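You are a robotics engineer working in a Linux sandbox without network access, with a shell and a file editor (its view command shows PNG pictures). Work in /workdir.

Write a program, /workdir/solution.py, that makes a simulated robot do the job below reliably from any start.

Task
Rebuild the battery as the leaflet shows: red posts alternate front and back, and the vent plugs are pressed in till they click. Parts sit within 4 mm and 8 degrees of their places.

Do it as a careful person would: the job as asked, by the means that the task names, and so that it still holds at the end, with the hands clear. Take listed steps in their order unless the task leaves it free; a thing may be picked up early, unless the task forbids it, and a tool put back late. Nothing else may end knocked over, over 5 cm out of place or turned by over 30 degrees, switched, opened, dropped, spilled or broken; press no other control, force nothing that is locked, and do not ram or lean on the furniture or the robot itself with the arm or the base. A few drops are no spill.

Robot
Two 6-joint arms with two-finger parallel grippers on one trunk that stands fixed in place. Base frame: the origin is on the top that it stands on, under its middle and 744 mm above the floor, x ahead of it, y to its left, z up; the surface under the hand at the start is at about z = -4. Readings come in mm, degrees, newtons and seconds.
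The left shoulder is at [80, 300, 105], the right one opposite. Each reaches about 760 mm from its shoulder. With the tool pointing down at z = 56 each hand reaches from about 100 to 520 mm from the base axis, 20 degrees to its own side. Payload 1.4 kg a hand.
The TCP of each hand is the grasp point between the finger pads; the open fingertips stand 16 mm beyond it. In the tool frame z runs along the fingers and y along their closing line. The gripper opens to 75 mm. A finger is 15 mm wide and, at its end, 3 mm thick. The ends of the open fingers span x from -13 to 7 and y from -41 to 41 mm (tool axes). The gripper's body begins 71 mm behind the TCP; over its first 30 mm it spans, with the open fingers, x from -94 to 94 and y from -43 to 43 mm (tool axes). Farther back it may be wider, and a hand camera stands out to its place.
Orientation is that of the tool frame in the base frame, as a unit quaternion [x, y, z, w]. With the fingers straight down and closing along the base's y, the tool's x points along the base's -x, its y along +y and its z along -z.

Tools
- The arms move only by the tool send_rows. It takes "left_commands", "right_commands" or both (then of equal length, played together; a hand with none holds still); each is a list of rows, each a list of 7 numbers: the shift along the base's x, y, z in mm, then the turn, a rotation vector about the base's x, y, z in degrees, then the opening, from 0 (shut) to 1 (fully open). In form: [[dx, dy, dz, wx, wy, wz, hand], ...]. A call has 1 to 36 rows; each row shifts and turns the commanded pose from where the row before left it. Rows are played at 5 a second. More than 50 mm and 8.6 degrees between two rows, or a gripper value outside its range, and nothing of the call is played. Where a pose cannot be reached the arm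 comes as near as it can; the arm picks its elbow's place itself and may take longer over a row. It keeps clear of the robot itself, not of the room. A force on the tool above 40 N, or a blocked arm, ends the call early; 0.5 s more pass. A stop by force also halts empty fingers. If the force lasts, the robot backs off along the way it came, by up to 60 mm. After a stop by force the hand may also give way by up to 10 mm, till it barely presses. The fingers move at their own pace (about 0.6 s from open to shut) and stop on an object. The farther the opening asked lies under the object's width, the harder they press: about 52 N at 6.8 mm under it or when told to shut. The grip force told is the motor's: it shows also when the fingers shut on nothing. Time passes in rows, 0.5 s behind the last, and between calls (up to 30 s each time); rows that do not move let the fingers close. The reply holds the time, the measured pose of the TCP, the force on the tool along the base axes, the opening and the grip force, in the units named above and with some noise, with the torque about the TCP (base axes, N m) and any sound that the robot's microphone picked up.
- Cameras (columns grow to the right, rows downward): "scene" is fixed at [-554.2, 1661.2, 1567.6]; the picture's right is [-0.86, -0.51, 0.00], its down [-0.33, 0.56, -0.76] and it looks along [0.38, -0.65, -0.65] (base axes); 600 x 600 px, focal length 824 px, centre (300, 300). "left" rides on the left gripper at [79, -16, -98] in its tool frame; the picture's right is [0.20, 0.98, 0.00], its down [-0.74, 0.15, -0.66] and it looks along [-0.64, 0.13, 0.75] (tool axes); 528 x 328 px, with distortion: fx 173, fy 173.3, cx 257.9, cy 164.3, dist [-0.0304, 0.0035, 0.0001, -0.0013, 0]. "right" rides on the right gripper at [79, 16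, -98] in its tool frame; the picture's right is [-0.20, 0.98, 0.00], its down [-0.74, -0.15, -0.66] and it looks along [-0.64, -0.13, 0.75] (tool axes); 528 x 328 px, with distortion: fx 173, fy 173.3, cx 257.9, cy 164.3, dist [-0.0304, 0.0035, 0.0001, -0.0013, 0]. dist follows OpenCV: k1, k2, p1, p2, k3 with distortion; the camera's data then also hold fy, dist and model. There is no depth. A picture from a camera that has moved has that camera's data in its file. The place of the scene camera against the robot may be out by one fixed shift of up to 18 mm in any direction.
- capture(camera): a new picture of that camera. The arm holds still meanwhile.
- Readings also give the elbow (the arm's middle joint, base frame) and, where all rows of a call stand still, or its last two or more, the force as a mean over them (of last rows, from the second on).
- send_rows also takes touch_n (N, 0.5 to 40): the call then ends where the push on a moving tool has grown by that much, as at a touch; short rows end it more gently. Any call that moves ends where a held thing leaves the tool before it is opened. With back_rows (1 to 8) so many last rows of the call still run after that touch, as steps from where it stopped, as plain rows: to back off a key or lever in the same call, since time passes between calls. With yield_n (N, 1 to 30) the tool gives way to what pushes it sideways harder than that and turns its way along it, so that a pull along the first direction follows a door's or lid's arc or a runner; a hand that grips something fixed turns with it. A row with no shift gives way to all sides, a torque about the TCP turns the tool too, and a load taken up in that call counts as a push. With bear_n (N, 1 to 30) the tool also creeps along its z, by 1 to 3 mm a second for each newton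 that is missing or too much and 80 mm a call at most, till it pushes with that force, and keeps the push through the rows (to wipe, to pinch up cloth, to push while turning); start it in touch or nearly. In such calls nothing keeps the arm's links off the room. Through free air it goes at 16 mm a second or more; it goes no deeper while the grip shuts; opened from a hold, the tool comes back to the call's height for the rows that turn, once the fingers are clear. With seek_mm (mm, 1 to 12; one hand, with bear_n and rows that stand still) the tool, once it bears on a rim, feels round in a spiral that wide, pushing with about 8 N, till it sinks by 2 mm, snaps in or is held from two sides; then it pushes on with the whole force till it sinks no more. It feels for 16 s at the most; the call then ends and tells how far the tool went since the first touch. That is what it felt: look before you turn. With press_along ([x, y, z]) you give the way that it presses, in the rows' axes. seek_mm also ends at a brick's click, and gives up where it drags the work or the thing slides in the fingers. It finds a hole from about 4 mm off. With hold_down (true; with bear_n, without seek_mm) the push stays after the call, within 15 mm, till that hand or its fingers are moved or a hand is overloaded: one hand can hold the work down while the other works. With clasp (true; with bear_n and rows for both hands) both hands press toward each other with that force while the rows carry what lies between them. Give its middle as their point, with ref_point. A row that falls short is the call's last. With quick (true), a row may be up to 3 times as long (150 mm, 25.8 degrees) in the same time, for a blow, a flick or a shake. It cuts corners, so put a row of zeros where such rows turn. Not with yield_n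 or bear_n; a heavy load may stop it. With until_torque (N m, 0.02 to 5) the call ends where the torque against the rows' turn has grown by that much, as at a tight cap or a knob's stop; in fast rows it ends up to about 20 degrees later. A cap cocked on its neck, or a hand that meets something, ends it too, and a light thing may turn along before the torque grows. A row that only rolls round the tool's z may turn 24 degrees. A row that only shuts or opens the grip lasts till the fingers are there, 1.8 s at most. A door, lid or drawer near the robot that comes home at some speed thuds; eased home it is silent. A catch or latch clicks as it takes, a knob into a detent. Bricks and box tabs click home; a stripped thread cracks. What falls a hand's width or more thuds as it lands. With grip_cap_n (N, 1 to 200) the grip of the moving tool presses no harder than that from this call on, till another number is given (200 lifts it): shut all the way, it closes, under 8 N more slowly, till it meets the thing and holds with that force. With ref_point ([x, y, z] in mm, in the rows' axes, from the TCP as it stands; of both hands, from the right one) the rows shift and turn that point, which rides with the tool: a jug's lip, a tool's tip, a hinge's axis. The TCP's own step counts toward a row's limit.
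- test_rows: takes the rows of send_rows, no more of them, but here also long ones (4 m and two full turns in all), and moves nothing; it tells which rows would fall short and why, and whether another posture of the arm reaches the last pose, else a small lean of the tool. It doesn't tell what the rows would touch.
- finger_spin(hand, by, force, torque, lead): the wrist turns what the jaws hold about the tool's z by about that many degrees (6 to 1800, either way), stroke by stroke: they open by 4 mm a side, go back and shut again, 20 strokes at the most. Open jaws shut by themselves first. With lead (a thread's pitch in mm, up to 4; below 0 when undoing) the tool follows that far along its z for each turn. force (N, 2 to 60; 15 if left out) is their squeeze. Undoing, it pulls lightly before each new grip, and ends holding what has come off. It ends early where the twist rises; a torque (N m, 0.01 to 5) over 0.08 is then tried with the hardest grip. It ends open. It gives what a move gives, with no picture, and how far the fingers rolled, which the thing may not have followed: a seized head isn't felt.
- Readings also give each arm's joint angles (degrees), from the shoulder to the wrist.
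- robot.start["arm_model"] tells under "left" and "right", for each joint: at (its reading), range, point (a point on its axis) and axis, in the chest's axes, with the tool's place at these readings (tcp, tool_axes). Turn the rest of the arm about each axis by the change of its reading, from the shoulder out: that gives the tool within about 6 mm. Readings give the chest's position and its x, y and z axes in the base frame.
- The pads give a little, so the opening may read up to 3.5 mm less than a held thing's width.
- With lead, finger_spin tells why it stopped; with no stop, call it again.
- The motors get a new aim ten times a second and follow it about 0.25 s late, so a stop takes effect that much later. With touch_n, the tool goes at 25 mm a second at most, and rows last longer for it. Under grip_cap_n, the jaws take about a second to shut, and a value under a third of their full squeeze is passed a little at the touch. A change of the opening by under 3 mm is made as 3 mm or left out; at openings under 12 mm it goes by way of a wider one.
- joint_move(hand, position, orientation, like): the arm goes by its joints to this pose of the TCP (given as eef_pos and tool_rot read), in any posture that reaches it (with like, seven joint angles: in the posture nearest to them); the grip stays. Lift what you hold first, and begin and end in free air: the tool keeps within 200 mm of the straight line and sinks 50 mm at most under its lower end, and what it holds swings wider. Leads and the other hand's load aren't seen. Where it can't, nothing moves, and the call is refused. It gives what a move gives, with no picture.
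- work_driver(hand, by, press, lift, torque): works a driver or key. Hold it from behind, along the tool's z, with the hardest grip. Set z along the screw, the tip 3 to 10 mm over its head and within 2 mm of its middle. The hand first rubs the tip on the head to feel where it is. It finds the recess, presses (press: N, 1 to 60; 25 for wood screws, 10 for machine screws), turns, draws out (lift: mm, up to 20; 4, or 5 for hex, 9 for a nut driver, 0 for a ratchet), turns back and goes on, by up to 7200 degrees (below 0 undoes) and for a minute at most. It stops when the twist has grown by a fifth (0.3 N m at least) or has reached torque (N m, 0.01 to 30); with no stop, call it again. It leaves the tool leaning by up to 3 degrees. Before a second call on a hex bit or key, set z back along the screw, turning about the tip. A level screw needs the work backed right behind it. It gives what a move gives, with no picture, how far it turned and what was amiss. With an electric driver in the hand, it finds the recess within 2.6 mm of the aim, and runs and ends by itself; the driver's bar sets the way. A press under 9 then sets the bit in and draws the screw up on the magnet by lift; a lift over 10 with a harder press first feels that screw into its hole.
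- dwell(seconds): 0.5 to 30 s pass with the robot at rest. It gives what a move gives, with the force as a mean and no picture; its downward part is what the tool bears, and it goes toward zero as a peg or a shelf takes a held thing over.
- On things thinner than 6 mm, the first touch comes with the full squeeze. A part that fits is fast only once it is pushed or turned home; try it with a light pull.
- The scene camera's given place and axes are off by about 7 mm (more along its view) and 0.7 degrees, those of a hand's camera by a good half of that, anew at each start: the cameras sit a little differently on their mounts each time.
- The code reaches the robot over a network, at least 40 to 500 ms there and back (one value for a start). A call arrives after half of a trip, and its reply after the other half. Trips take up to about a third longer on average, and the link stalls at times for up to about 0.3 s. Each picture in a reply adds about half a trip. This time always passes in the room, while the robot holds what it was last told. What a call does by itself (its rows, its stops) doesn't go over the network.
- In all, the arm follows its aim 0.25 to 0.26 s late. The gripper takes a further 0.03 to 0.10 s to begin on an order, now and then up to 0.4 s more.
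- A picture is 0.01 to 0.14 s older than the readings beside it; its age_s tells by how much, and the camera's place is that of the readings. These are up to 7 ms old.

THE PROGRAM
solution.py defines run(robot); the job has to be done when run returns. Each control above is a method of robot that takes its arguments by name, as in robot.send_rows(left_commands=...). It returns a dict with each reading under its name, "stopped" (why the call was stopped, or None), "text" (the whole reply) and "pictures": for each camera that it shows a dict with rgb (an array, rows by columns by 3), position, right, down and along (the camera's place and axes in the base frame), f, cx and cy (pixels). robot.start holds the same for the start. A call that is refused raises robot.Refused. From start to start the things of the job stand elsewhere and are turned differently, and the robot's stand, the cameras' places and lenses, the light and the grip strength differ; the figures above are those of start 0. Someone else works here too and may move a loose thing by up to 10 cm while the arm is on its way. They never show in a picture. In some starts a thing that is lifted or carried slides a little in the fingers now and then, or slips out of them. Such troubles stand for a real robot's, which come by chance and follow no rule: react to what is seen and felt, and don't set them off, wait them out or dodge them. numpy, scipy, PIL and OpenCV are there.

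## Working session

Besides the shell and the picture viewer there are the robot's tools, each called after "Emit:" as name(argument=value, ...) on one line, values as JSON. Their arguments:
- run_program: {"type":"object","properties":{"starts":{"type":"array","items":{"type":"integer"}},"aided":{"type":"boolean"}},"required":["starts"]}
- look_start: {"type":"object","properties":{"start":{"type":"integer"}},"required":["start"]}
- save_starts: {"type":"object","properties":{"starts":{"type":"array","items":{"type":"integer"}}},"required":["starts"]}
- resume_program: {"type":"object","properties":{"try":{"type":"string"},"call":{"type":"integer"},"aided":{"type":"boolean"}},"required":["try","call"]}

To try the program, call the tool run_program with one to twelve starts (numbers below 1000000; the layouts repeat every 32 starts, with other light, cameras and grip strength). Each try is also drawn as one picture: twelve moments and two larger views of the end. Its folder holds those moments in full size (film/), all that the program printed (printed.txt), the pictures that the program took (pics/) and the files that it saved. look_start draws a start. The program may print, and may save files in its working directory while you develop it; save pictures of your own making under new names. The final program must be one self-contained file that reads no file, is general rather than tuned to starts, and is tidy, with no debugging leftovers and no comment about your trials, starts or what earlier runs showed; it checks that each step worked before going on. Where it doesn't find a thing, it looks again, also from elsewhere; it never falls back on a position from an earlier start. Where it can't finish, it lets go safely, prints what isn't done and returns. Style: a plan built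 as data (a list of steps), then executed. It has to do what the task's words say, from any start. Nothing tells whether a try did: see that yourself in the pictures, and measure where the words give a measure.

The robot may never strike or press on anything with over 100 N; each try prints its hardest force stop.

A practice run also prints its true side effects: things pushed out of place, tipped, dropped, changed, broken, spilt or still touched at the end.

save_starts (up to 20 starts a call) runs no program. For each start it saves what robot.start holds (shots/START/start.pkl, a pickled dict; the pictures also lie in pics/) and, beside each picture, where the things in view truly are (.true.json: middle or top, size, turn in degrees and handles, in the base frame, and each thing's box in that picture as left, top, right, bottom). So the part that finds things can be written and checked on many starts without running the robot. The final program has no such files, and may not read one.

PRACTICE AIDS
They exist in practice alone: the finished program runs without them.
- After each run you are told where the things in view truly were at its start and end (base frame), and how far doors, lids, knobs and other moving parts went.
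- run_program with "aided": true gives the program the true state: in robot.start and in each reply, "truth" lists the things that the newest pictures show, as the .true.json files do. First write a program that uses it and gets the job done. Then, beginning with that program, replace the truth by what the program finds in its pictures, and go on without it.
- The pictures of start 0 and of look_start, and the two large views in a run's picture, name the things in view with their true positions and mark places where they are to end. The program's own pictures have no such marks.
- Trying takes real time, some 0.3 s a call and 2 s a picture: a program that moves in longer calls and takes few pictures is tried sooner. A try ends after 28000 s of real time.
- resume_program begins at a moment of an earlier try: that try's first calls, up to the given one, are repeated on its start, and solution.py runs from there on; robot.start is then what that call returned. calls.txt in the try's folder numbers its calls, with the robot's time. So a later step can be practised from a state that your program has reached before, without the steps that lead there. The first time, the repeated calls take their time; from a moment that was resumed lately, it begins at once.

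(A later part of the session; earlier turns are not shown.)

```bash
cd /workdir/dev; wc -l src/*.py harness.py x6.py; cat src/k_job.py
```

```text
   174 src/a_geometry.py
   256 src/b_camera.py
   228 src/c_shapes.py
   233 src/d_arm.py
   150 src/e_fit.py
   267 src/f_scene.py
    57 src/g_world.py
   348 src/h_plan.py
    27 src/i_steps.py
   155 src/j_bench.py
   282 src/k_job.py
    46 harness.py
    23 x6.py
  2246 total


# --------------------------------------------------------------------------------------------------
# Handling the parts
# --------------------------------------------------------------------------------------------------

ATTEMPTS, SURVEYS = 18, 3
MASSES = {PACK: 0.5, LID: 0.1}
PUSHES = {PLUG: 36.0, COVER: 24.0}
TAPS = np.array([(0.0, 0.0), (1.0, 0.0), (-0.5, 0.9), (-0.5, -0.9)])


def inspect(bench, arm, thing):
    """The thing as a close look shows it, with a low score if it isn't there."""
    views, others, lean = [bench.look(arm)], bench.others(thing), 1.0 + 40.0 / thing.shape.radius
    seen = search(thing, views, [3.0, 3.0, 0.8, lean, lean, 4.0], others, starts=4)
    seen.score *= min(1.0, 0.3 + colour_match(seen, views, others))
    trace(' look', seen.score, difference(seen.pose, thing.pose), miss(seen)); snap('look', views[0], [seen])  #DEV
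    return right_way_up(seen, views, others)


def approach(bench, move):
    """Goes over the part and corrects its pose; tells whether the move still suits it."""
    arm, thing = move.arm, move.thing
    bench.park(but=arm)
    arm.opening, arm.bias = move.grip.opening, np.zeros(6)
    above = lifted(thing.pose @ move.grip.tool, LIFT)
    outlook = viewpoint(bench.world, arm, thing, above)
    bench.travel(arm, arm.near(outlook))
    seen = inspect(bench, arm, thing)
    if seen.score < SURE:
        raise Mishap("it is not where it was")
    moved = norm(apply(settled(seen), thing.shape.skin[:, :3]) - apply(thing.pose, thing.shape.skin[:, :3])).max()
    thing.pose = settled(seen)
    if moved < 6.0 and outlook is not above:
        bench.travel(arm, arm.near(lifted(thing.pose @ move.grip.tool, LIFT)))
    return moved < 6.0


def grasp(move):
    arm, tool = move.arm, move.thing.pose @ move.grip.tool
    arm.settle(lifted(tool, 20.0), 1.5)
    if norm(arm.miss[:3] * [1, 1, 0.6]) > 6.0:
        raise Mishap("the hand is held up above it")
    arm.creep(tool, 6.0)
    trace(' at grasp', -arm.miss)  #DEV
    for gain, tolerance in ((0.7, 1.5), (0.4, 3.0)):
        if tolerance < norm(arm.miss[:3]) < 13.0:
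            arm.bias += gain * (arm.aim - arm.joints)
            arm.creep(tool, 6.0)
            trace(' at grasp', -arm.miss)  #DEV
    if norm(difference(arm.tool, tool)[:3]) > 4.5:
        raise Mishap("the fingers don't get round it")
    arm.grip(0.0)
    trace(' width', arm.width, -arm.miss, arm.robot.last[arm.hand + '_grip_force'])  #DEV
    if not -4.0 < arm.width - move.grip.width < 2.5:
        raise Mishap("the fingers did not close on it")
    arm.held, arm.clicked = inv(arm.tool) @ tool @ inv(move.grip.final), False


def let_go(arm, spare, rise):
    arm.load = 0.0
    arm.grip(arm.width + spare)
    arm.bias = np.zeros(6)
    arm.play(arm.line(lifted(arm.target, rise), 12.0))


def swung_poses(move):
    """How a pack may sit in the fingers that hold its posts: turned between them, and round a single post."""
    pivot, held = shift(z=5.0), move.arm.held
    turns = [(swing, spin) for swing in fan(36, 12) for spin in fan(60 * (move.grip.width < 20.0), 20)]
    return [pivot @ pose(turn(1, swing) @ from_rotvec(spin * held[:3, 2])) @ inv(pivot) @ held
            for swing, spin in sorted(turns, key=norm)]


def measure_held(bench, move, doubt):
    """Takes a picture and corrects how the part sits in the fingers; returns the picture."""
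    arm, thing = move.arm, move.thing
    view = bench.look(arm)
    tool, unmasked = arm.tool_at(view.joints), copy(view)
    unmasked.clear, others = np.ones_like(view.clear), [Thing(gripper_shape(arm.width), tool), *bench.others(thing)]
    spread = np.kron(np.eye(2), tool[:3, :3]) @ np.diag([1.5, 1.5, 1.5, 1.5, 6.0 if move.grip.by_posts else 2.5, 2.5])
    seen = search(Thing(thing.shape, tool @ arm.held), [unmasked], doubt * spread, others)
    for held in swung_poses(move) if move.grip.by_posts else [arm.held]:
        if seen.score < 0.47 + 0.1 * move.grip.by_posts:
            again = search(Thing(thing.shape, tool @ held), [unmasked], 2.5 * spread, others, starts=8 - 7 * move.grip.by_posts)
            seen = max(seen, again, key=lambda each: each.score)
    trace(' held', seen.score, difference(inv(tool) @ seen.pose, arm.held), miss(seen), arm.width); snap('held', unmasked, [seen])  #DEV
    if seen.score < 0.47:
        raise Mishap("it doesn't sit right in the fingers")
    arm.held, thing.pose = inv(tool) @ seen.pose, seen.pose
    return view


def sighted_goal(bench, view, move):
    """The move's goal, corrected by where this view shows the battery."""
    base = [thing for thing in bench.fixed if thing.shape in (CASE, LID)][-1]
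    spread = [2.5, 2.5, 1.5, 0.5, 0.5, 1.0] if base.shape is LID else [2.0, 2.0, 0.3, 0.2, 0.2, 0.6]
    seen = fit(base, [view], spread, bench.others(base))
    trace(' base', seen.score, difference(seen.pose, base.pose))  #DEV
    return pose(turn(2, difference(seen.pose, base.pose)[5]) @ move.goal[:3, :3], (seen.pose @ inv(base.pose) @ move.goal)[:3, 3])


def lower(move, tool):
    """Lowers the held part into its seat and pushes it home; tells whether it went in."""
    arm, shape, entry = move.arm, move.thing.shape, move.entry
    arm.settle(lifted(tool, entry + 6.0), 0.8)
    for height in [entry - 10.0] * (entry > 20.0) + [release_height(shape, inv(arm.held), entry) - 1.0]:
        arm.creep(lifted(tool, height), 3.0 if height > entry - 30.0 else 8.0)
        trace(' lowered', height, difference(arm.tool @ arm.held, lifted(tool, height) @ arm.held))  #DEV
        if (arm.tool @ arm.held - arm.target @ arm.held)[2, 3] > 6.0 + 4.0 * (shape is COVER):
            return False
    if shape in PUSHES and not arm.clicked:
        arm.press(PUSHES[shape])
    return arm.clicked or shape is not PLUG


def insert(bench, move):
    """Takes the held part to its seat and sets it in, aiming anew where it catches."""
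    arm, entry = move.arm, move.entry
    bench.travel(arm, arm.near(lifted(move.goal @ inv(arm.held), entry + 18.0)), move)
    goal = move.goal
    for tap in TAPS:
        arm.settle(lifted(goal @ inv(arm.held), entry + 10.0), 2.5)
        goal = sighted_goal(bench, measure_held(bench, move, 0.8), move)
        if lower(move, shift(*(tap * (1.3 + 0.015 * entry))) @ goal @ inv(arm.held)):
            move.thing.pose = move.goal
            return
    raise Mishap("it doesn't go in")


def in_seat(thing, seat):
    steps = difference(thing.pose, seat @ SYMMETRIES[thing.shape])
    turned = norm(steps[:, 3:5]) + np.abs(steps[:, 5]) * (thing.shape not in (PLUG, COVER))
    return norm(steps[0, :2]) < 3.2 and -6.0 < steps[0, 2] < 2.8 and turned.min() < 8.0


def check_seat(bench, move):
    """Looks at the part that was just set in, and notes where it truly is; a tight one needs time to sink."""
    thing = move.thing
    for _ in range(3):
        view = bench.look(move.arm)
        goal = sighted_goal(bench, view, move)
        seen = search(Thing(thing.shape, goal), [view], [1.2, 1.2, 3.0, 2.0, 2.0, 2.0], bench.others(thing), starts=4)
        trace(' after', seen.score, difference(seen.pose, goal), miss(thing), move.arm.clicked); snap('after', view, [seen])  #DEV
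        thing.pose = move.goal @ inv(goal) @ seen.pose
        if seen.score > SURE and in_seat(thing, move.goal):
            return
        move.arm.play([move.arm.aim] * 12)
    if seen.score < SURE:
        bench.forget(thing)
        raise Mishap("it is not where it was put")


def put_down(bench, move, goal):
    """Sets the held part on the bench, and lets the bench take its weight."""
    arm = move.arm
    for _ in range(3):
        goal = resting_place(bench.world, move, goal) if move.grip.by_posts else goal
        tool = goal @ inv(arm.held)
        above = lifted(tool, max(25.0, (DROOP + 15.0) * move.grip.by_posts - tool[2, 3]))
        bench.travel(arm, arm.near(above), move)
        arm.settle(above, 5.0)
        with suppress(Mishap):
            measure_held(bench, move, 1.0)
        if norm(difference(above @ arm.held, goal)[3:]) < 8.0 + 0.1 * tilt_to_go(move.thing.shape, goal):
            break
    arm.play(arm.line(lifted(goal @ inv(arm.held), 15.0), 12.0))
    for arm.load in sorted({arm.load, 0.3 * arm.load}, reverse=True):
        arm.creep(lifted(goal @ inv(arm.held), -1.0), 4.0)
    move.thing.pose = goal
    trace(' put down', -arm.miss, miss(move.thing))  #DEV


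def carry(bench, move):
    """Takes the part to its goal and lets it go there."""
    arm, thing = move.arm, move.thing
    grasp(move)
    arm.load, move.origin = MASSES.get(thing.shape, 0.0), move.goal if move.grip.by_posts else thing.pose
    path = arm.line(lifted(arm.target, LIFT), 10.0)
    arm.play(np.vstack([path, path[-1]]))
    if arm.load:
        measure_held(bench, move, 1.0)
    if move.entry:
        insert(bench, move)
    else:
        put_down(bench, move, move.goal)
    move.origin = None
    let_go(arm, 6.0 if move.entry else move.grip.opening - move.grip.width, max(LIFT, move.entry - 30.0))
    if move.entry and not arm.clicked:
        check_seat(bench, move)
    elif not move.entry and thing.shape is not PACK and tilt_to_go(thing.shape, move.goal) > 1.0:
        bench.forget(thing)
        bench.unclear = thing.place


def recover(bench):
    """After a mishap: puts back what the hand still carries, lets go and withdraws the hand."""
    move = bench.unfinished
    if move:
        arm, origin, move.origin = move.arm, move.origin, None
        arm.regain_command()
        if arm.holding and origin is not None:
            arm.play(arm.line(lifted(arm.target, 25.0), 12.0))
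            put_down(bench, move, origin)
        else:
            bench.unclear = arm.tool[:3, 3]
            if norm(bench.unclear[:2] - move.thing.place[:2]) > 100.0 and origin is not None:
                bench.forget(move.thing)
        let_go(arm, 8.0 * arm.holding, LIFT)
        bench.unfinished = None


def advance(bench, step, patience):
    """Makes one move toward the step's end; tells whether there was one to make."""
    seat = bench.case.pose @ step.seat
    bench.expected = Thing(step.shape, seat)
    parts = [thing for thing in bench.loose(step.shape) if len(thing.failures) < patience]
    parts.sort(key=lambda thing: (len(thing.failures), norm(thing.place - seat[:3, 3])))
    move = parts and next_move(bench.world, bench.arms, parts, seat, step.entry)
    if move:
        bench.unfinished, tool = move, move.thing.pose @ move.grip.tool
        trace('==', step.name, move.arm.hand, move.thing.place, 'w%d' % move.grip.width, 'tilt %d>%d' % (angle_between(tool[:3, 2], -UP), angle_between((move.goal @ move.grip.final)[:3, 2], -UP)), move.cost, 'SEAT' if move.entry else 'posts' if move.grip.by_posts else 'relay', 'part %d>%d' % (angle_between(move.thing.pose[:3, 2], UP), angle_between(move.goal[:3, 2], UP)))  #DEV
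        move.thing.failures.append((move.arm.hand, tool))
        if approach(bench, move):
            carry(bench, move)
        move.thing.failures.pop()
        bench.unfinished = None
    return bool(move)


def seated_part(bench, step):
    """The part that sits in the step's seat as it should, if any."""
    if bench.fixed and (not step.clicks or any(arm.clicked for arm in bench.arms)):
        return next((thing for thing in bench.loose(step.shape) if in_seat(thing, bench.case.pose @ step.seat)), None)
    return None


def carry_out(bench, step):
    """Works at one step of the plan; tells whether its part is in its seat in the end."""
    surveys = 0
    for arm in bench.arms:
        arm.clicked = False
    for _ in range(ATTEMPTS):
        try:
            recover(bench)
            if bench.unclear is not None:
                bench.look_around(bench.unclear)
                bench.unclear = None
            part = seated_part(bench, step)
            if part:
                part.pose = bench.case.pose @ step.seat
                bench.fixed.append(part)
                return True
            if not (bench.fixed and advance(bench, step, 4 + 2 * surveys)):
                surveys += 1
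                if surveys > SURVEYS:
                    break
                bench.survey()
        except (Mishap, bench.robot.Refused, np.linalg.LinAlgError) as mishap:
            print(f"{step.name}: {mishap}")
            trace('MISHAP', mishap)  #DEV
    return False


def withdraw(bench):
    """Empties the hands and takes them clear of the work."""
    for _ in range(3):
        with suppress(Mishap, bench.robot.Refused):
            recover(bench)
            if bench.world:
                bench.park()
            return


def run(robot):
    bench, plan = Bench(robot), build_plan()
    while plan and carry_out(bench, plan[0]):
        trace('DONE', plan[0].name); dump(bench)  #DEV
        plan.pop(0)
    withdraw(bench)
    print("Not done: " + ", ".join(step.name for step in plan) if plan else "The battery is rebuilt.")
```

```bash
cd /workdir/dev; cat src/j_bench.py src/i_steps.py
```

```text
# --------------------------------------------------------------------------------------------------
# Keeping track of the bench
# --------------------------------------------------------------------------------------------------

SURVEY = np.array([[yaw, -25, 95, 86, 25, -110] for yaw in np.linspace(68, -90, 8)]
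                  + [[yaw, 15, 55, 84, 25, -110] for yaw in np.linspace(-68, 48, 6)]
                  + [[25, 5, 75, 86, 0, -65], [-5, 12, 70, 80, -12, -25], [-32, 0, 80, 86, 12, 15], [15, 5, 76, 86, 8, 55]]
                  + [[yaw, 15, 55, 84, -25, 110] for yaw in np.linspace(68, -48, 6)]
                  + [[yaw, -25, 95, 86, -25, 110] for yaw in np.linspace(-68, 90, 8)], float)
PARKED = np.array([0.0, 0.0, 80.0, 80.0, 0.0, 0.0])
SURE = 0.5      # the score from which a part counts as seen
DROOP = 108.0   # how far below the fingers a pack can hang by its posts


def swung_out(arm, joints, degrees):
    return joints + np.eye(6)[0] * degrees * SIDE[arm.hand]


def settled(thing):
    """The thing's pose with a slight tilt taken for noise; a round part's x axis is made level."""
    rot = thing.pose[:3, :3]
    upward = rot[:, np.argmax(np.abs(rot[2]))]
    upward = upward * np.sign(upward[2])
    if angle_between(upward, UP) < 2.0 + 130.0 / thing.shape.radius:
        rot = from_rotvec(unit(np.cross(upward, UP)) * angle_between(upward, UP)) @ rot
    if thing.shape in (PLUG, COVER):
        level = unit(np.cross(UP, rot[:, 2]) + [1e-6, 0.0, 0.0])
        rot = np.column_stack([level, np.cross(rot[:, 2], level), rot[:, 2]])
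    return pose(rot, thing.place)


class Bench:
    """The robot at its bench: moves the arms clear of everything and knows where the parts are."""

    def __init__(self, robot):
        self.robot, self.arms = robot, [Arm(robot, hand) for hand in SIDE]
        self.arms[1].partner, self.arms[0].partner = self.arms
        self.things, self.fixed, self.lost, self.stations, self.world = [], [], [], {}, None
        self.expected, self.unfinished, self.unclear = None, None, None

    @property
    def case(self):
        return self.fixed[0]

    def loose(self, shape):
        return [thing for thing in self.things if thing.shape is shape and thing not in self.fixed]

    def others(self, *things):
        return [other for other in self.things if other not in things]

    def forget(self, thing):
        if thing in self.things:
            self.things.remove(thing)
            self.lost.append(thing)

    def look(self, arm):
        view = View(arm.hand, self.robot.capture(camera=arm.hand)["pictures"][arm.hand], arm.calibration, arm.load)
        arm.light = view.light = arm.light if view.light is None else view.light
        self.mask(view, arm, [each.joints for each in self.arms])
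        return view

    def mask(self, view, arm, postures):
        balls = np.vstack([each.calibration.links(joints) for each, joints in zip(self.arms, postures)])
        mask_robot(view, view.pose @ inv(arm.calibration.mount), arm.width, balls)

    def travel(self, arm, joints, move=None):
        """Takes the arm to these joint readings, with the part of the move in its hand."""
        if joint_margin(joints) < -6.0:
            raise Mishap("it is out of reach")
        hull = gripper_hull(max(arm.opening, arm.width))
        if move:
            skin = apply(arm.held, lattice(move.thing.shape.low, move.thing.shape.high, 25.0))
            hull = np.vstack([hull, np.insert(skin, 3, 3.0, axis=1)])
        if move and move.grip.by_posts:
            hull = np.vstack([hull, np.insert((DROOP - 10.0) * unit(lattice((-2, -2, -2), (2, 2, 2), 1.0)), 3, 10.0, axis=1)])
        arm.regain_command()
        arm.play(route(self.world, arm, joints, hull, [move.thing] if move else []))

    def park(self, but=None):
        for arm in self.arms:
            if arm is not but and norm(arm.aim - swung_out(arm, PARKED, 75.0)) > 1.0:
                self.travel(arm, swung_out(arm, PARKED, 75.0))

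    def sweep(self, stations):
        """New pictures from these stations, each an arm and the number of a survey pose."""
        views = []
        for arm in self.arms:
            arm.regain_command()
        for number in sorted({number for _, number in stations}):
            paths = {arm: joint_line(arm.aim, swung_out(arm, SURVEY[number], 16.0), 42.0) for arm in self.arms}
            play_together({arm: np.vstack([path, path[-1]]) for arm, path in paths.items()})
            for arm in self.arms:
                if (arm, number) in stations:
                    self.stations[arm, number] = self.look(arm)
                    views.append(self.stations[arm, number])
        return views

    def survey(self):
        """Looks over the whole bench; the first time, that also calibrates the arms."""
        if self.world:
            self.park()
        else:
            play_together({arm: joint_line(arm.aim, swung_out(arm, PARKED, 16.0)) for arm in self.arms})
        views = self.sweep([(arm, number) for arm in self.arms for number in range(len(SURVEY))])
        if not self.world:
            calibrate(views, {arm.hand: arm.calibration for arm in self.arms})
            for (arm, number), view in self.stations.items():
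                self.mask(view, arm, [swung_out(each, SURVEY[number], 16.0) for each in self.arms])
        self.take_stock(views, AREA)
        self.world = World(self.things, obstacle_heights(Votes(views, AREA, 150.0, self.things)))

    def look_around(self, place):
        """Looks anew at the surroundings of a place."""
        self.park()
        telling = nearest_views(self.stations.values(), place * [1, 1, 0] + 40.0 * UP, 14)
        views = self.sweep([station for station, view in self.stations.items() if view in telling])
        self.take_stock(views, np.clip(place[:2] + [[-180.0], [180.0]], *AREA))

    def take_stock(self, views, area):
        """Forgets the parts in the area that the views don't bear out, and searches it for missing ones."""
        for thing in self.others(*self.fixed):
            if (thing.place[:2] > area[0] + 30.0).all() and (thing.place[:2] < area[1] - 30.0).all():
                others = self.others(thing)
                seen = refined(thing, nearest_views(views, thing.place, 8, others), others, 0.6)
                trace('  recheck', NAME[thing.shape], thing.place, seen.score)  #DEV
                if seen.score < SURE:
                    self.forget(thing)
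                else:
                    thing.pose = settled(seen)
        self.look_in_seat(views)
        for shapes in ((CASE, LID, PACK), (PLUG, COVER, LINK)):
            trusted = [thing.shape for thing in self.things if len(thing.failures) < 3 or thing in self.fixed]
            missing = {shape: KINDS[shape].count - trusted.count(shape) for shape in shapes}
            if max(missing.values()) > 0:
                self.add_parts(Votes(views, area, 132.0, self.things), views, missing)
        self.fixed = self.fixed or self.loose(CASE)

    def look_in_seat(self, views):
        """A part that has gone missing may have dropped into the seat that it was meant for."""
        seated = self.expected
        if seated and sum(thing.shape is seated.shape for thing in self.things) < KINDS[seated.shape].count:
            seen = refined(seated, nearest_views(views, seated.place + 30.0 * UP, 8), self.things, 0.6)
            trace('  in seat?', seen.score, difference(seen.pose, seated.pose))  #DEV
            if seen.score > SURE + 0.1 and not any(overlap(seen, other) for other in self.things if other.shape is seen.shape):
                self.things.append(seen)

    def add_parts(self, votes, views, missing):
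        for shape, count in missing.items():
            for thing in find_parts(votes, views, shape, count, self.things)[:count] if count > 0 else ():
                trace('  found', NAME[shape], thing.place, angle_between(thing.pose[:3, 2], UP), thing.score, miss(thing))  #DEV
                if thing.score > SURE or shape is CASE:
                    failures = [each for lost in self.lost if lost.shape is shape and overlap(lost, thing) for each in lost.failures]
                    self.things.append(Thing(shape, settled(thing), thing.score, failures[-2:]))


# --------------------------------------------------------------------------------------------------
# The plan
# --------------------------------------------------------------------------------------------------


@dataclass(eq=False)
class Step:
    """One part to fit: its seat in the case's axes, how deep it enters there, and whether it must click."""
    name: str
    shape: Shape
    seat: np.ndarray
    entry: float
    clicks: bool = False


def build_plan():
    """The leaflet's steps. Cell 1 is at the plus end and has its red post in front."""
    plan = [Step(f"plate pack of cell {k + 1}", PACK, pose(turn(2, 180.0 * (k + 1)), (x, 0.0, -PACK_DEPTH)), 85.0)
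            for k, x in enumerate(CELLS)]
    plan.append(Step("lid", LID, shift(z=8.0), 26.0))
    plan += [Step(f"link of cells {k + 1} and {k + 2}", LINK, shift(x + PITCH / 2, POST_OFFSET * (-1) ** k, 15.5), 15.5)
             for k, x in enumerate(CELLS[:-1])]
    plan += [Step(f"vent plug of cell {k + 1}", PLUG, shift(x, 0.0, 22.0), 9.2, True) for k, x in enumerate(CELLS)]
    plan.append(Step("plus terminal cover", COVER, shift(CELLS[0], -POST_OFFSET, 20.5), 15.5))
    return plan
```

```bash
cd /workdir/dev; cat src/h_plan.py src/g_world.py
```

```text
# --------------------------------------------------------------------------------------------------
# Choosing grips and routes
# --------------------------------------------------------------------------------------------------


@dataclass(eq=False)
class Grip:
    """A way to hold a part: the tool's pose in the part's axes before and after the fingers shut, and
    the opening before and in the hold. A pack that is held by its posts may slowly droop."""
    tool: np.ndarray
    final: np.ndarray
    opening: float
    width: float
    cost: float
    by_posts: bool


def pinches(point, closings, tilts, depths, width, spare, cost=0.0, lean=0.0, twist=0.0, by_posts=False):
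    """Grips at a point of a part. The fingers close along lines of these headings, are tilted so far
    from the part's top and reach so deep beyond the point; the first depth is the best. Shutting them
    takes out any lean and twists the part."""
    def tool(closing, askew, tilt, depth):
        return pose(turn(2, closing - 90.0) @ turn(0, askew) @ turn(1, tilt) @ TOOL_DOWN, point) @ shift(z=depth - FINGER[0, 0])

    return [Grip(tool(closing + flip, lean, tilt, depth), tool(closing + flip + twist, 0.0, tilt, depth),
                 width + spare, width, cost + 1.5 * rank, by_posts)
            for closing in closings for flip in (0.0, 180.0) for rank, depth in enumerate(depths) for tilt in tilts]


def fan(widest, step):
    return np.arange(-widest, min(widest + 1.0, 180.0), step)


def pack_grips():
    grips = pinches((0, 0, 6), [0], fan(60, 10), (8, 3), 23.0, 16.0)
    grips += pinches((0, 0, -22), [0], fan(180, 20), (8,), 23.0, 16.0, 2.0)
    for side in (-1, 1):
        grips += pinches((0, 22 * side, 6), [0], fan(120, 15), (8,), 23.0, 16.0, 2.5)
    return grips


def post_grips():
    """Grips that hold a pack by one post or both; low down, the fingers may meet the straps first."""
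    clear, low, body = [], [], Shape(50.0)
    body.box((-13.5, -40.0, -56.0), (13.5, 40.0, 24.5), ANY)
    for height, cost in ((40, 4.0), (35, 6.0), (45, 5.0)):
        clear += pinches((0, 0, height), [90], fan(150, 10), (10, 7), 59.0, 13.0, cost, by_posts=True)
        for side in (-1, 1):
            for skew in fan(45, 15):
                clear += pinches((0, POST_OFFSET * side, height), [90 + skew], fan(150, 15), (8,), 9.0, 12.0,
                                 cost + 8.0 + abs(skew) / 10, by_posts=True)
    for height in (27, 31, 35):
        low += pinches((0, 0, height), [90], fan(150, 10), (10, 7), 61.5, 10.5, 11.0, by_posts=True)
    return unhindered(body, clear) + unhindered(PACK, low)


def lid_grips():
    grips = pinches((0, 0, 7), [0], fan(50, 10), (3.5, 1.5, -0.5), 46.0, 8.0)
    for x in CELLS[2:4]:
        grips += pinches((x, 0, 7), ROUND[2:7], fan(50, 10), (3.5, 1.5, -0.5), 17.0, 8.0, 2.0)
    return grips


def link_grips():
    grips = pinches((0, 0, 0), [0], fan(180, 10), (4, 1.5, -1), 45.0, 9.0)
    for side in (-1, 1):
        for top in (0, 180):
            ring = (side * PITCH / 2, 0, 0)
            grips += pinches(ring, [76, 90, 104], top + fan(40, 10), (4, 1.5, -1), 16.0, 9.0, 2.0)
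            for twist in (-20, 20):
                grips += pinches(ring, [90 - 1.9 * twist], top + fan(40, 10), (4, 1.5), 16.0, 9.0, 9.0, twist=twist)
            for lean in (-15, 15):
                grips += pinches(ring, [75, 90, 105], top + fan(30, 15), (2, 0), 16.0, 9.0, 9.0, lean)
    return grips


def round_grips(height, depths):
    grips = pinches((0, 0, height), ROUND[:1], fan(180, 7.5), depths, 17.8, 9.0)
    grips += pinches((0, 0, height), ROUND[1:], fan(180, 15), depths, 17.8, 9.0)
    for lean in (-20, 20):
        grips += pinches((0, 0, height), ROUND, fan(180, 15), depths[1:], 17.8, 11.0, 9.0, lean)
    return grips


def unhindered(shape, grips):
    """The grips in which the part itself is not in the gripper's way."""
    hulls = {width: gripper_hull(width + 1.0) for width in {(grip.width + grip.opening) / 2 for grip in grips}}
    return [grip for grip in grips for hull in [hulls[(grip.width + grip.opening) / 2]]
            if (shape.distance(apply(grip.tool, hull[:, :3])) > np.maximum(hull[:, 3] - 6.0, 0.3)).all()]


ROUND = np.arange(0.0, 180.0, 22.5)
GRIPS = {PACK: unhindered(PACK, pack_grips()) + post_grips(),
         LID: unhindered(LID, lid_grips()), LINK: unhindered(LINK, link_grips()),
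         PLUG: round_grips(4.2, (4.5, 2, -0.5)), COVER: round_grips(3.0, (7, 4, 0))}
ANY_TURN = pose(turn(2, np.arange(0.0, 360.0, 22.5)))
SYMMETRIES = {PACK: ANY_TURN[:1], LID: ANY_TURN[::8], PLUG: ANY_TURN, COVER: ANY_TURN,
              LINK: np.vstack([ANY_TURN[::8], ANY_TURN[::8] @ pose(turn(0, 180.0))])}
RELAY_RESTS = {PACK: turn(1, [0, 90, -90]), LID: STANDING, LINK: turn(0, [0, 180, 25, -25, 155, -155]),
               PLUG: turn(0, [0, 90, 115]), COVER: turn(0, [0, 90, 115])}
LIFT = 35.0


def arm_room(world, arm, joints, hull, without):
    """The room that the arm and the hull (points in tool axes, and the room they need) have to spare."""
    tools, balls = arm.tool_at(joints), arm.calibration.links(joints)
    points, outer = apply(tools, hull[:, :3]), np.flatnonzero(hull[:, 3] > 10.0)[::2]
    room = (norm(points[:, outer, None] - balls[:, None, :7:2]).min(2) - np.minimum(hull[outer, 3], 20.0)).min(1) - 35.0
    points, wanted = np.concatenate([points, balls[:, 10:]], 1), np.append(hull[:, 3], [LINK_RADIUS] * (balls.shape[1] - 10))
    beside = (norm(points[..., :2] - arm_base(arm.hand)[:2] * [1, -1]) - wanted).min(1) - 52.0
    return np.minimum(world.room(points, wanted, without), np.minimum(room, beside))


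def posture_costs(arm, tools, tops, openings):
    """How awkward it is to hold the tool so and to raise it to the tops; infinite where that can't be done."""
    tilt, margin = angle_between(tools[..., :3, 2], -UP), np.full(tools.shape[:-2], 8.0)
    able, openings = (tilt < 76.0) & (np.abs(tools[..., 2, 1]) < 0.72), np.broadcast_to(openings, tilt.shape)
    for poses in (tools, tops):
        joints = arm.joints_for(poses[able])
        margin[able] = np.min([joint_margin(joints), fold_margin(arm.hand, joints, openings[able]), margin[able]], 0)
        able &= margin > 1.5
    return np.where(able, (tilt / 25.0) ** 2 + 0.25 * (8.0 - margin), np.inf)


def crowding_costs(world, arm, tools, tops, openings, without):
    """How tight it is for the gripper at these poses and on its way to the tops; infinite where it won't fit."""
    room, ways = np.full(len(tools), 10.0), difference(tops, tools) if len(tools) else None
    for opening in set(openings):
        hull = gripper_hull(opening)
        for share in (0.0, 0.3, 1.0):
            free = np.flatnonzero(np.equal(openings, opening) & (room > -world.SQUEEZE))
            for batch in (free[k:k + 200] for k in range(0, len(free), 200)):
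                joints = arm.joints_for(nudged(tools[batch], share * ways[batch]))
                room[batch] = np.minimum(room[batch], arm_room(world, arm, joints, hull, without))
    return np.where(room > -world.SQUEEZE, 4.0 / (1.0 + np.maximum(room, 0.0)) - 5.0 * np.minimum(room, 0.0), np.inf)


@dataclass
class Move:
    """One part taken from where it is to a goal, in one grip. It enters the goal over the last entry mm.
    While it is off the ground, origin is where it came from."""
    cost: float
    thing: Thing
    arm: Arm
    grip: Grip
    goal: np.ndarray
    entry: float
    origin: np.ndarray = None


class Planner:
    """Finds the moves that are open for one thing."""

    def __init__(self, world, arms, thing, ignored=(), by_posts=False):
        self.world, self.thing, self.without, self.starts = world, thing, (thing, *ignored), []
        every = np.array([grip for grip in GRIPS[thing.shape] if grip.by_posts == by_posts])
        poses, openings = thing.pose @ np.array([grip.tool for grip in every]), np.array([grip.opening for grip in every])
        for arm in arms:
            able = np.isfinite(posture_costs(arm, poses, poses, openings))
            if able.any():
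                self._add_starts(arm, every[able], poses[able], openings[able])

    def _add_starts(self, arm, grips, tools, openings):
        tops = arm.eased(lifted(tools, LIFT), openings, 1.6)
        costs = posture_costs(arm, tools, tops, openings) + 0.1 * norm(difference(tops, lifted(tools, LIFT)))
        costs += [grip.cost for grip in grips]
        for hand, tool in self.thing.failures:
            steps = difference(tools, tool)
            costs += 1.0 + 8.0 * (hand == arm.hand) * ramp(-norm(steps[:, 3:]) - norm(steps[:, :3]), -50.0, -5.0)
        able = np.isfinite(costs)
        costs[able] += crowding_costs(self.world, arm, tools[able], tops[able], openings[able], self.without)
        able = costs < costs.min() + 18.0
        if able.any():
            self.starts.append((arm, grips[able], costs[able]))

    def moves(self, goals, entry, checks):
        """The best move of each arm to each of these poses, best first."""
        found = []
        for arm, grips, start_costs in self.starts:
            finals = np.array([grip.final for grip in grips])
            short = release_height(self.thing.shape, finals, entry)
            rises, widths = np.maximum(entry + 14.0 - short, 25.0), np.array([grip.width + 5.0 for grip in grips])
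            start_costs = start_costs + np.where(short < 42.0, 0.05 * short, np.inf)
            for batch in np.array_split(goals, len(goals) * len(grips) // 8000 + 1):
                tools = lifted(batch[:, None] @ finals, short)
                tops = lifted(tools, rises)
                costs = start_costs + (2.0 if entry else 1.0) * posture_costs(arm, tools, tops, widths)
                goal, grip = np.nonzero(np.isfinite(costs) & (np.argsort(np.argsort(costs, 1), 1) < checks))
                costs = costs[goal, grip] + crowding_costs(self.world, arm, tools[goal, grip], tops[goal, grip], widths[grip],
                                                           self.without)
                for k in set(goal[np.isfinite(costs)]):
                    best = np.argmin(np.where(goal == k, costs, np.inf))
                    found.append(Move(costs[best], self.thing, arm, grips[grip[best]], batch[k], entry))
        return sorted(found, key=lambda move: move.cost)


def release_height(shape, grips, entry):
    """How far above its seat a part is let go: the fingers don't fit into a cell beside a pack."""
    tips = apply(grips, [(x, 0.0, FINGER[0, 0]) for x in FINGER[0, 1:3]])[..., 2].min(-1)
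    return np.maximum(PACK_DEPTH + 2.5 - tips, 0.0) * (shape is PACK and entry > 0)


def elbow_room(world, thing, points):
    """How far points on the bench (... x 3) are from everything but the thing."""
    room = world.distance(points).astype(float)
    for other in world.things:
        if other is not thing:
            local = apply(inv(other.pose), points + 9.0 * UP)
            room = np.minimum(room, norm(local - np.clip(local, other.shape.low, other.shape.high)))
    return room


def resting_poses(world, thing, rest, near, count=8):
    """Poses in which the thing can be put down on the bare bench in this way, on a few spots near a point."""
    spots = np.mgrid[130:480:20, -520:640:20, 0:1].reshape(3, -1).T.astype(float)
    spots = spots[np.min([norm(spots - arm_base(hand) * [1, 1, 0]) for hand in SIDE], 0) > 170.0]
    room = elbow_room(world, thing, spots)
    costs, found = np.where(room > thing.shape.high[:2].min() + 14.0, norm(spots - near) - 4.0 * room, np.inf), []
    turns, outline = turn(2, np.arange(0.0, 360.0, 30.0)) @ rest, lattice(thing.shape.low, thing.shape.high, 20.0)
    while len(found) < count and np.isfinite(costs.min()):
        spot = spots[np.argmin(costs)]
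        poses = pose(turns, spot - UP * (thing.shape.edges[:, :3] @ rest[2]).min())
        poses = poses[elbow_room(world, thing, apply(poses, outline) * [1, 1, 0]).min(1) > 12.0]
        found += [poses] * bool(len(poses))
        costs[norm(spots - spot) < (70.0 if len(poses) else 25.0)] = np.inf
    return np.vstack(found + [np.zeros((0, 4, 4))])


def tilt_to_go(shape, rot):
    tilt = angle_between(rot[:3, 2], UP)
    return min(tilt, 180.0 - tilt) if shape is LINK else tilt


def relays(world, planner, seat):
    """A few good moves that put the thing down on the bench, no further from upright than it is now.
    A small part that is let go aslant tips onto its nearest face."""
    thing = planner.thing
    for rest in RELAY_RESTS[thing.shape]:
        if tilt_to_go(thing.shape, rest) < tilt_to_go(thing.shape, thing.pose) + (55.0 if thing.shape is PACK else 10.0):
            moves = planner.moves(resting_poses(world, thing, rest, 0.7 * seat[:3, 3] + 0.3 * thing.place), 0.0, 6)
            for _ in range(8):
                if moves:
                    yield moves[0]
                    steps = difference(np.array([move.goal for move in moves]), moves[0].goal)
                    moves = [move for move, step in zip(moves, steps) if norm(step * [1, 1, 1, 2, 2, 2]) > 110.0]


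def resting_place(world, move, goal):
    """Where the arm can put a pack down as it now sits in the fingers: upright if it can, and at the goal if it can."""
    planner, grip = Planner(world, [], move.thing), replace(move.grip, final=inv(move.arm.held))
    planner.starts.append((move.arm, np.array([grip]), np.zeros(1)))
    others = np.vstack([resting_poses(world, move.thing, rest, goal[:3, 3], 12) for rest in (np.eye(3), goal[:3, :3])])
    options = [(each.cost + 0.25 * tilt_to_go(PACK, each.goal) + detour, each.goal)
               for goals, detour in ((goal[None], 0.0), (others, 6.0)) for each in planner.moves(goals, 0.0, 1)]
    return min(options, key=lambda option: option[0])[1] if options else goal


def onward_cost(world, arms, relay, seats, entry):
    """What it will cost to take a part on to its seat from where this move leaves it."""
    left, place = Thing(relay.thing.shape, relay.goal), relay.goal[:3, 3]
    tilt = tilt_to_go(left.shape, left.pose)
    if left.shape is PACK and tilt > 45.0:
        upright = resting_poses(world, relay.thing, np.eye(3), place, 3)
        costs = [9.0 + move.cost for move in Planner(world, arms, left, [relay.thing], True).moves(upright, 0.0, 3)]
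    else:
        costs = [move.cost for move in Planner(world, arms, left, [relay.thing]).moves(seats, entry, 100 // len(seats))]
    return min(costs + [30.0 + 0.3 * tilt + 0.05 * norm(place - seats[0, :3, 3])])


def next_move(world, arms, things, seat, entry):
    """The move that takes one of the things to the seat, or else one after which it can be gripped anew."""
    shape = things[0].shape
    seats, planners, best, total = seat @ SYMMETRIES[shape], [], None, np.inf
    for thing in things:
        if total > 7.0:
            planners.append(Planner(world, arms, thing))
            for move in planners[-1].moves(seats, entry, 300 // len(seats))[:1]:
                if move.cost < total:
                    best, total = move, move.cost
    if total > 18.0 and shape is PACK:
        planners += [Planner(world, arms, thing, by_posts=True) for thing in things]
    for planner in planners:
        for move in relays(world, planner, seat) if total > 12.0 and planner.starts else ():
            if move.cost + 9.0 < total:
                cost = move.cost + 3.0 + onward_cost(world, arms, move, seats, entry)
                if cost < total:
                    best, total = move, cost
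    return best


def visible_share(arm, tool, thing, others):
    """How much of the thing's near side the camera sees from this pose of the tool."""
    eye, skin = (tool @ arm.calibration.mount)[:3, 3], thing.shape.skin[::len(thing.shape.skin) // 60 + 1]
    points = apply(thing.pose, skin[:, :3])
    points = np.vstack([eye, points[np.sum((eye - points) * (skin[:, 3:6] @ thing.pose[:3, :3].T), 1) > 0.0]])
    hidden = np.zeros(len(points) - 1, bool)
    for other in [Thing(gripper_shape(arm.opening), tool), *others]:
        if norm(other.place - thing.place) < 250.0:
            local = apply(inv(other.pose), points)
            hidden |= other.shape.hides(local[0], local[1:])
    end_on = ramp(abs(unit(eye - thing.place) @ thing.pose[:3, 2]), 0.0, 0.75) if thing.shape is COVER else 1.0
    return (1.0 - hidden.mean()) * end_on


def viewpoint(world, arm, thing, wished):
    """A pose of the tool from which the camera sees the thing well: the wished one if that will do."""
    others = [other for other in world.things if other is not thing]
    best, least = wished, 40.0 * (0.7 - visible_share(arm, wished, thing, others))
    if least > 0.0:
        rots = (turn(2, np.arange(0.0, 360.0, 30.0))[:, None] @ turn(1, [0.0, 25.0, -25.0]) @ TOOL_DOWN).reshape(-1, 3, 3)
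        tools = arm.eased(np.vstack([pose(rots, wished[:3, 3] + height * UP) for height in (10.0, 90.0)]), arm.opening, 2.0)
        costs = 0.3 * posture_costs(arm, tools, tools, arm.opening) + 0.01 * norm(difference(tools, wished))
        costs += crowding_costs(world, arm, tools, lifted(tools, -8.0), [arm.opening] * len(tools), ())
        for tool, cost in zip(tools[costs < 12.0], costs[costs < 12.0]):
            cost += 40.0 * (0.7 - visible_share(arm, tool, thing, others))
            if cost < least:
                best, least = tool, cost
    return best


def route(world, arm, end, hull, without):
    """A path from where the arm is to these joint readings, raised as far as it takes to keep clear."""
    hull = hull + [0.0, 0.0, 0.0, 10.0]

    def leg(*stops):
        path = np.vstack([joint_line(a, b, 16.0) for a, b in zip(stops, stops[1:])])
        unfolded = 12.0 * fold_margin(arm.hand, path, max(arm.opening, arm.width)) - 15.0
        room = np.minimum(arm_room(world, arm, path, hull, without), unfolded)
        return len(path) + 0.15 * np.sum((10.0 - room) ** 2), list(stops)

    def higher(joints, height):
        return np.clip(arm.near(lifted(arm.tool_at(joints), height)), JOINT_LOW, JOINT_HIGH) if height else joints

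    def climb(joints, share):
        options = (higher(joints, height) for height in (0.0, 45.0, 100.0))
        return [leg(joints, via, via + share * (HIGH - via) * [0, 1, 1, 1, 1, 0]) for via in options]

    best = (np.inf, None)
    for share in (0.0, 0.3, 0.6, 1.0):
        descents = climb(end, share)
        for up, first in climb(arm.aim, share):
            for down, last in descents:
                if up + down + len(joint_line(first[-1], last[-1], 16.0)) < best[0]:
                    best = min(best, (up + down + leg(first[-1], last[-1])[0], first + last[::-1]), key=lambda each: each[0])
    stops = best[1]
    return np.vstack([joint_line(a, b) for a, b in zip(stops, stops[1:]) if norm(a - b) > 0.2] + [end])


class World:
    """What is on the bench: the known things and the distance to everything else."""

    FAR, SQUEEZE = 72.0, 7.0

    def __init__(self, things, heights):
        self.things, self.heights = things, heights
        cell, back = Votes.CELL, round(self.FAR / Votes.CELL)
        self.field, squares = np.zeros((125,) + heights.shape, np.int8), []
        for level, layer in enumerate(self.field):
            solid = heights >= cell * max(level, 1)
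            outside, inside = (cell * cv2.distanceTransform(np.uint8(each), cv2.DIST_L2, 5) - 1.5 for each in (~solid, solid))
            squares = [np.clip(outside, 0.0, self.FAR) ** 2] + squares[:back]
            nearest = np.min([each + (cell * down) ** 2 for down, each in enumerate(squares)], 0)
            layer[:] = np.where(solid, -np.minimum(np.minimum(inside, heights - cell * level), self.FAR), np.sqrt(nearest))

    def distance(self, points):
        cubes = np.round((points - np.append(AREA[0], 0.0)) / Votes.CELL).astype(int)
        return self.field.ravel()[np.clip(cubes, 0, np.array(self.field.shape[::-1]) - 1) @ self.field.strides[::-1]]

    def room(self, points, wanted, without=()):
        """For each set of points (n x m x 3): the least by which they have more room than wanted (up to 10 mm)."""
        room = np.minimum(np.minimum(self.distance(points) - wanted, 4.0 * (points[..., 2] - wanted)), 10.0).min(1)
        low, high = (points - wanted[:, None]).min(1), (points + wanted[:, None]).max(1)
        for thing in self.things:
            shape = thing.shape
            near = np.flatnonzero((norm(np.clip(thing.place, low, high) - thing.place) < shape.radius + room) & (room > -self.SQUEEZE))
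            if len(near) and thing not in without:
                local = apply(inv(thing.pose), points[near])
                boxed = norm(local - np.clip(local, shape.low, shape.high))
                which, point = np.nonzero(boxed - wanted < room[near, None])
                if len(which):
                    distance = np.maximum(shape.distance(local[which, point]), np.where(boxed > 0, boxed, -9.0)[which, point])
                    np.minimum.at(room, near[which], distance - wanted[point])
        return room


def lattice(low, high, spacing):
    """Points on the surface of a box."""
    steps = [np.linspace(a, b, int(np.ceil(abs(b - a) / spacing)) + 1) for a, b in zip(low, high)]
    points = np.stack(np.meshgrid(*steps), -1).reshape(-1, 3)
    return points[(np.isclose(points, low) | np.isclose(points, high)).any(1)]


def gripper_hull(opening):
    """Points on the gripper in tool axes, each with the room that it needs (n x 4)."""
    pieces = []
    for z in (14.0, 10.0, 5.0, 0.0, -7.0, -15.0, -24.0, -34.0, -44.0, -54.0):
        back, front, thickness = (np.interp(-z, -FINGER[:, 0], FINGER[:, k]) for k in (1, 2, 3))
        ring = lattice((back, opening / 2, z), (front, opening / 2 + thickness, z), 8.0 - 0.25 * z)
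        pieces += [(ring * [1, side, 1], 1.8 - 0.07 * z) for side in (-1, 1)]
    pieces += [(lattice((-87, -34, -76), (0, 34, -76), 18.0), 16.0), (lattice((-82, -10, -98), (-82, 10, -98), 20.0), 20.0),
               (lattice((-44, 0, -150), (-44, 0, -110), 20.0), 36.0), (lattice((0, 0, -120), (60, 0, -120), 20.0), 22.0),
               (lattice((86, -17, -110), (86, 17, -110), 20.0), 27.0)]
    return np.vstack([np.column_stack([points, np.full(len(points), room)]) for points, room in pieces])
```

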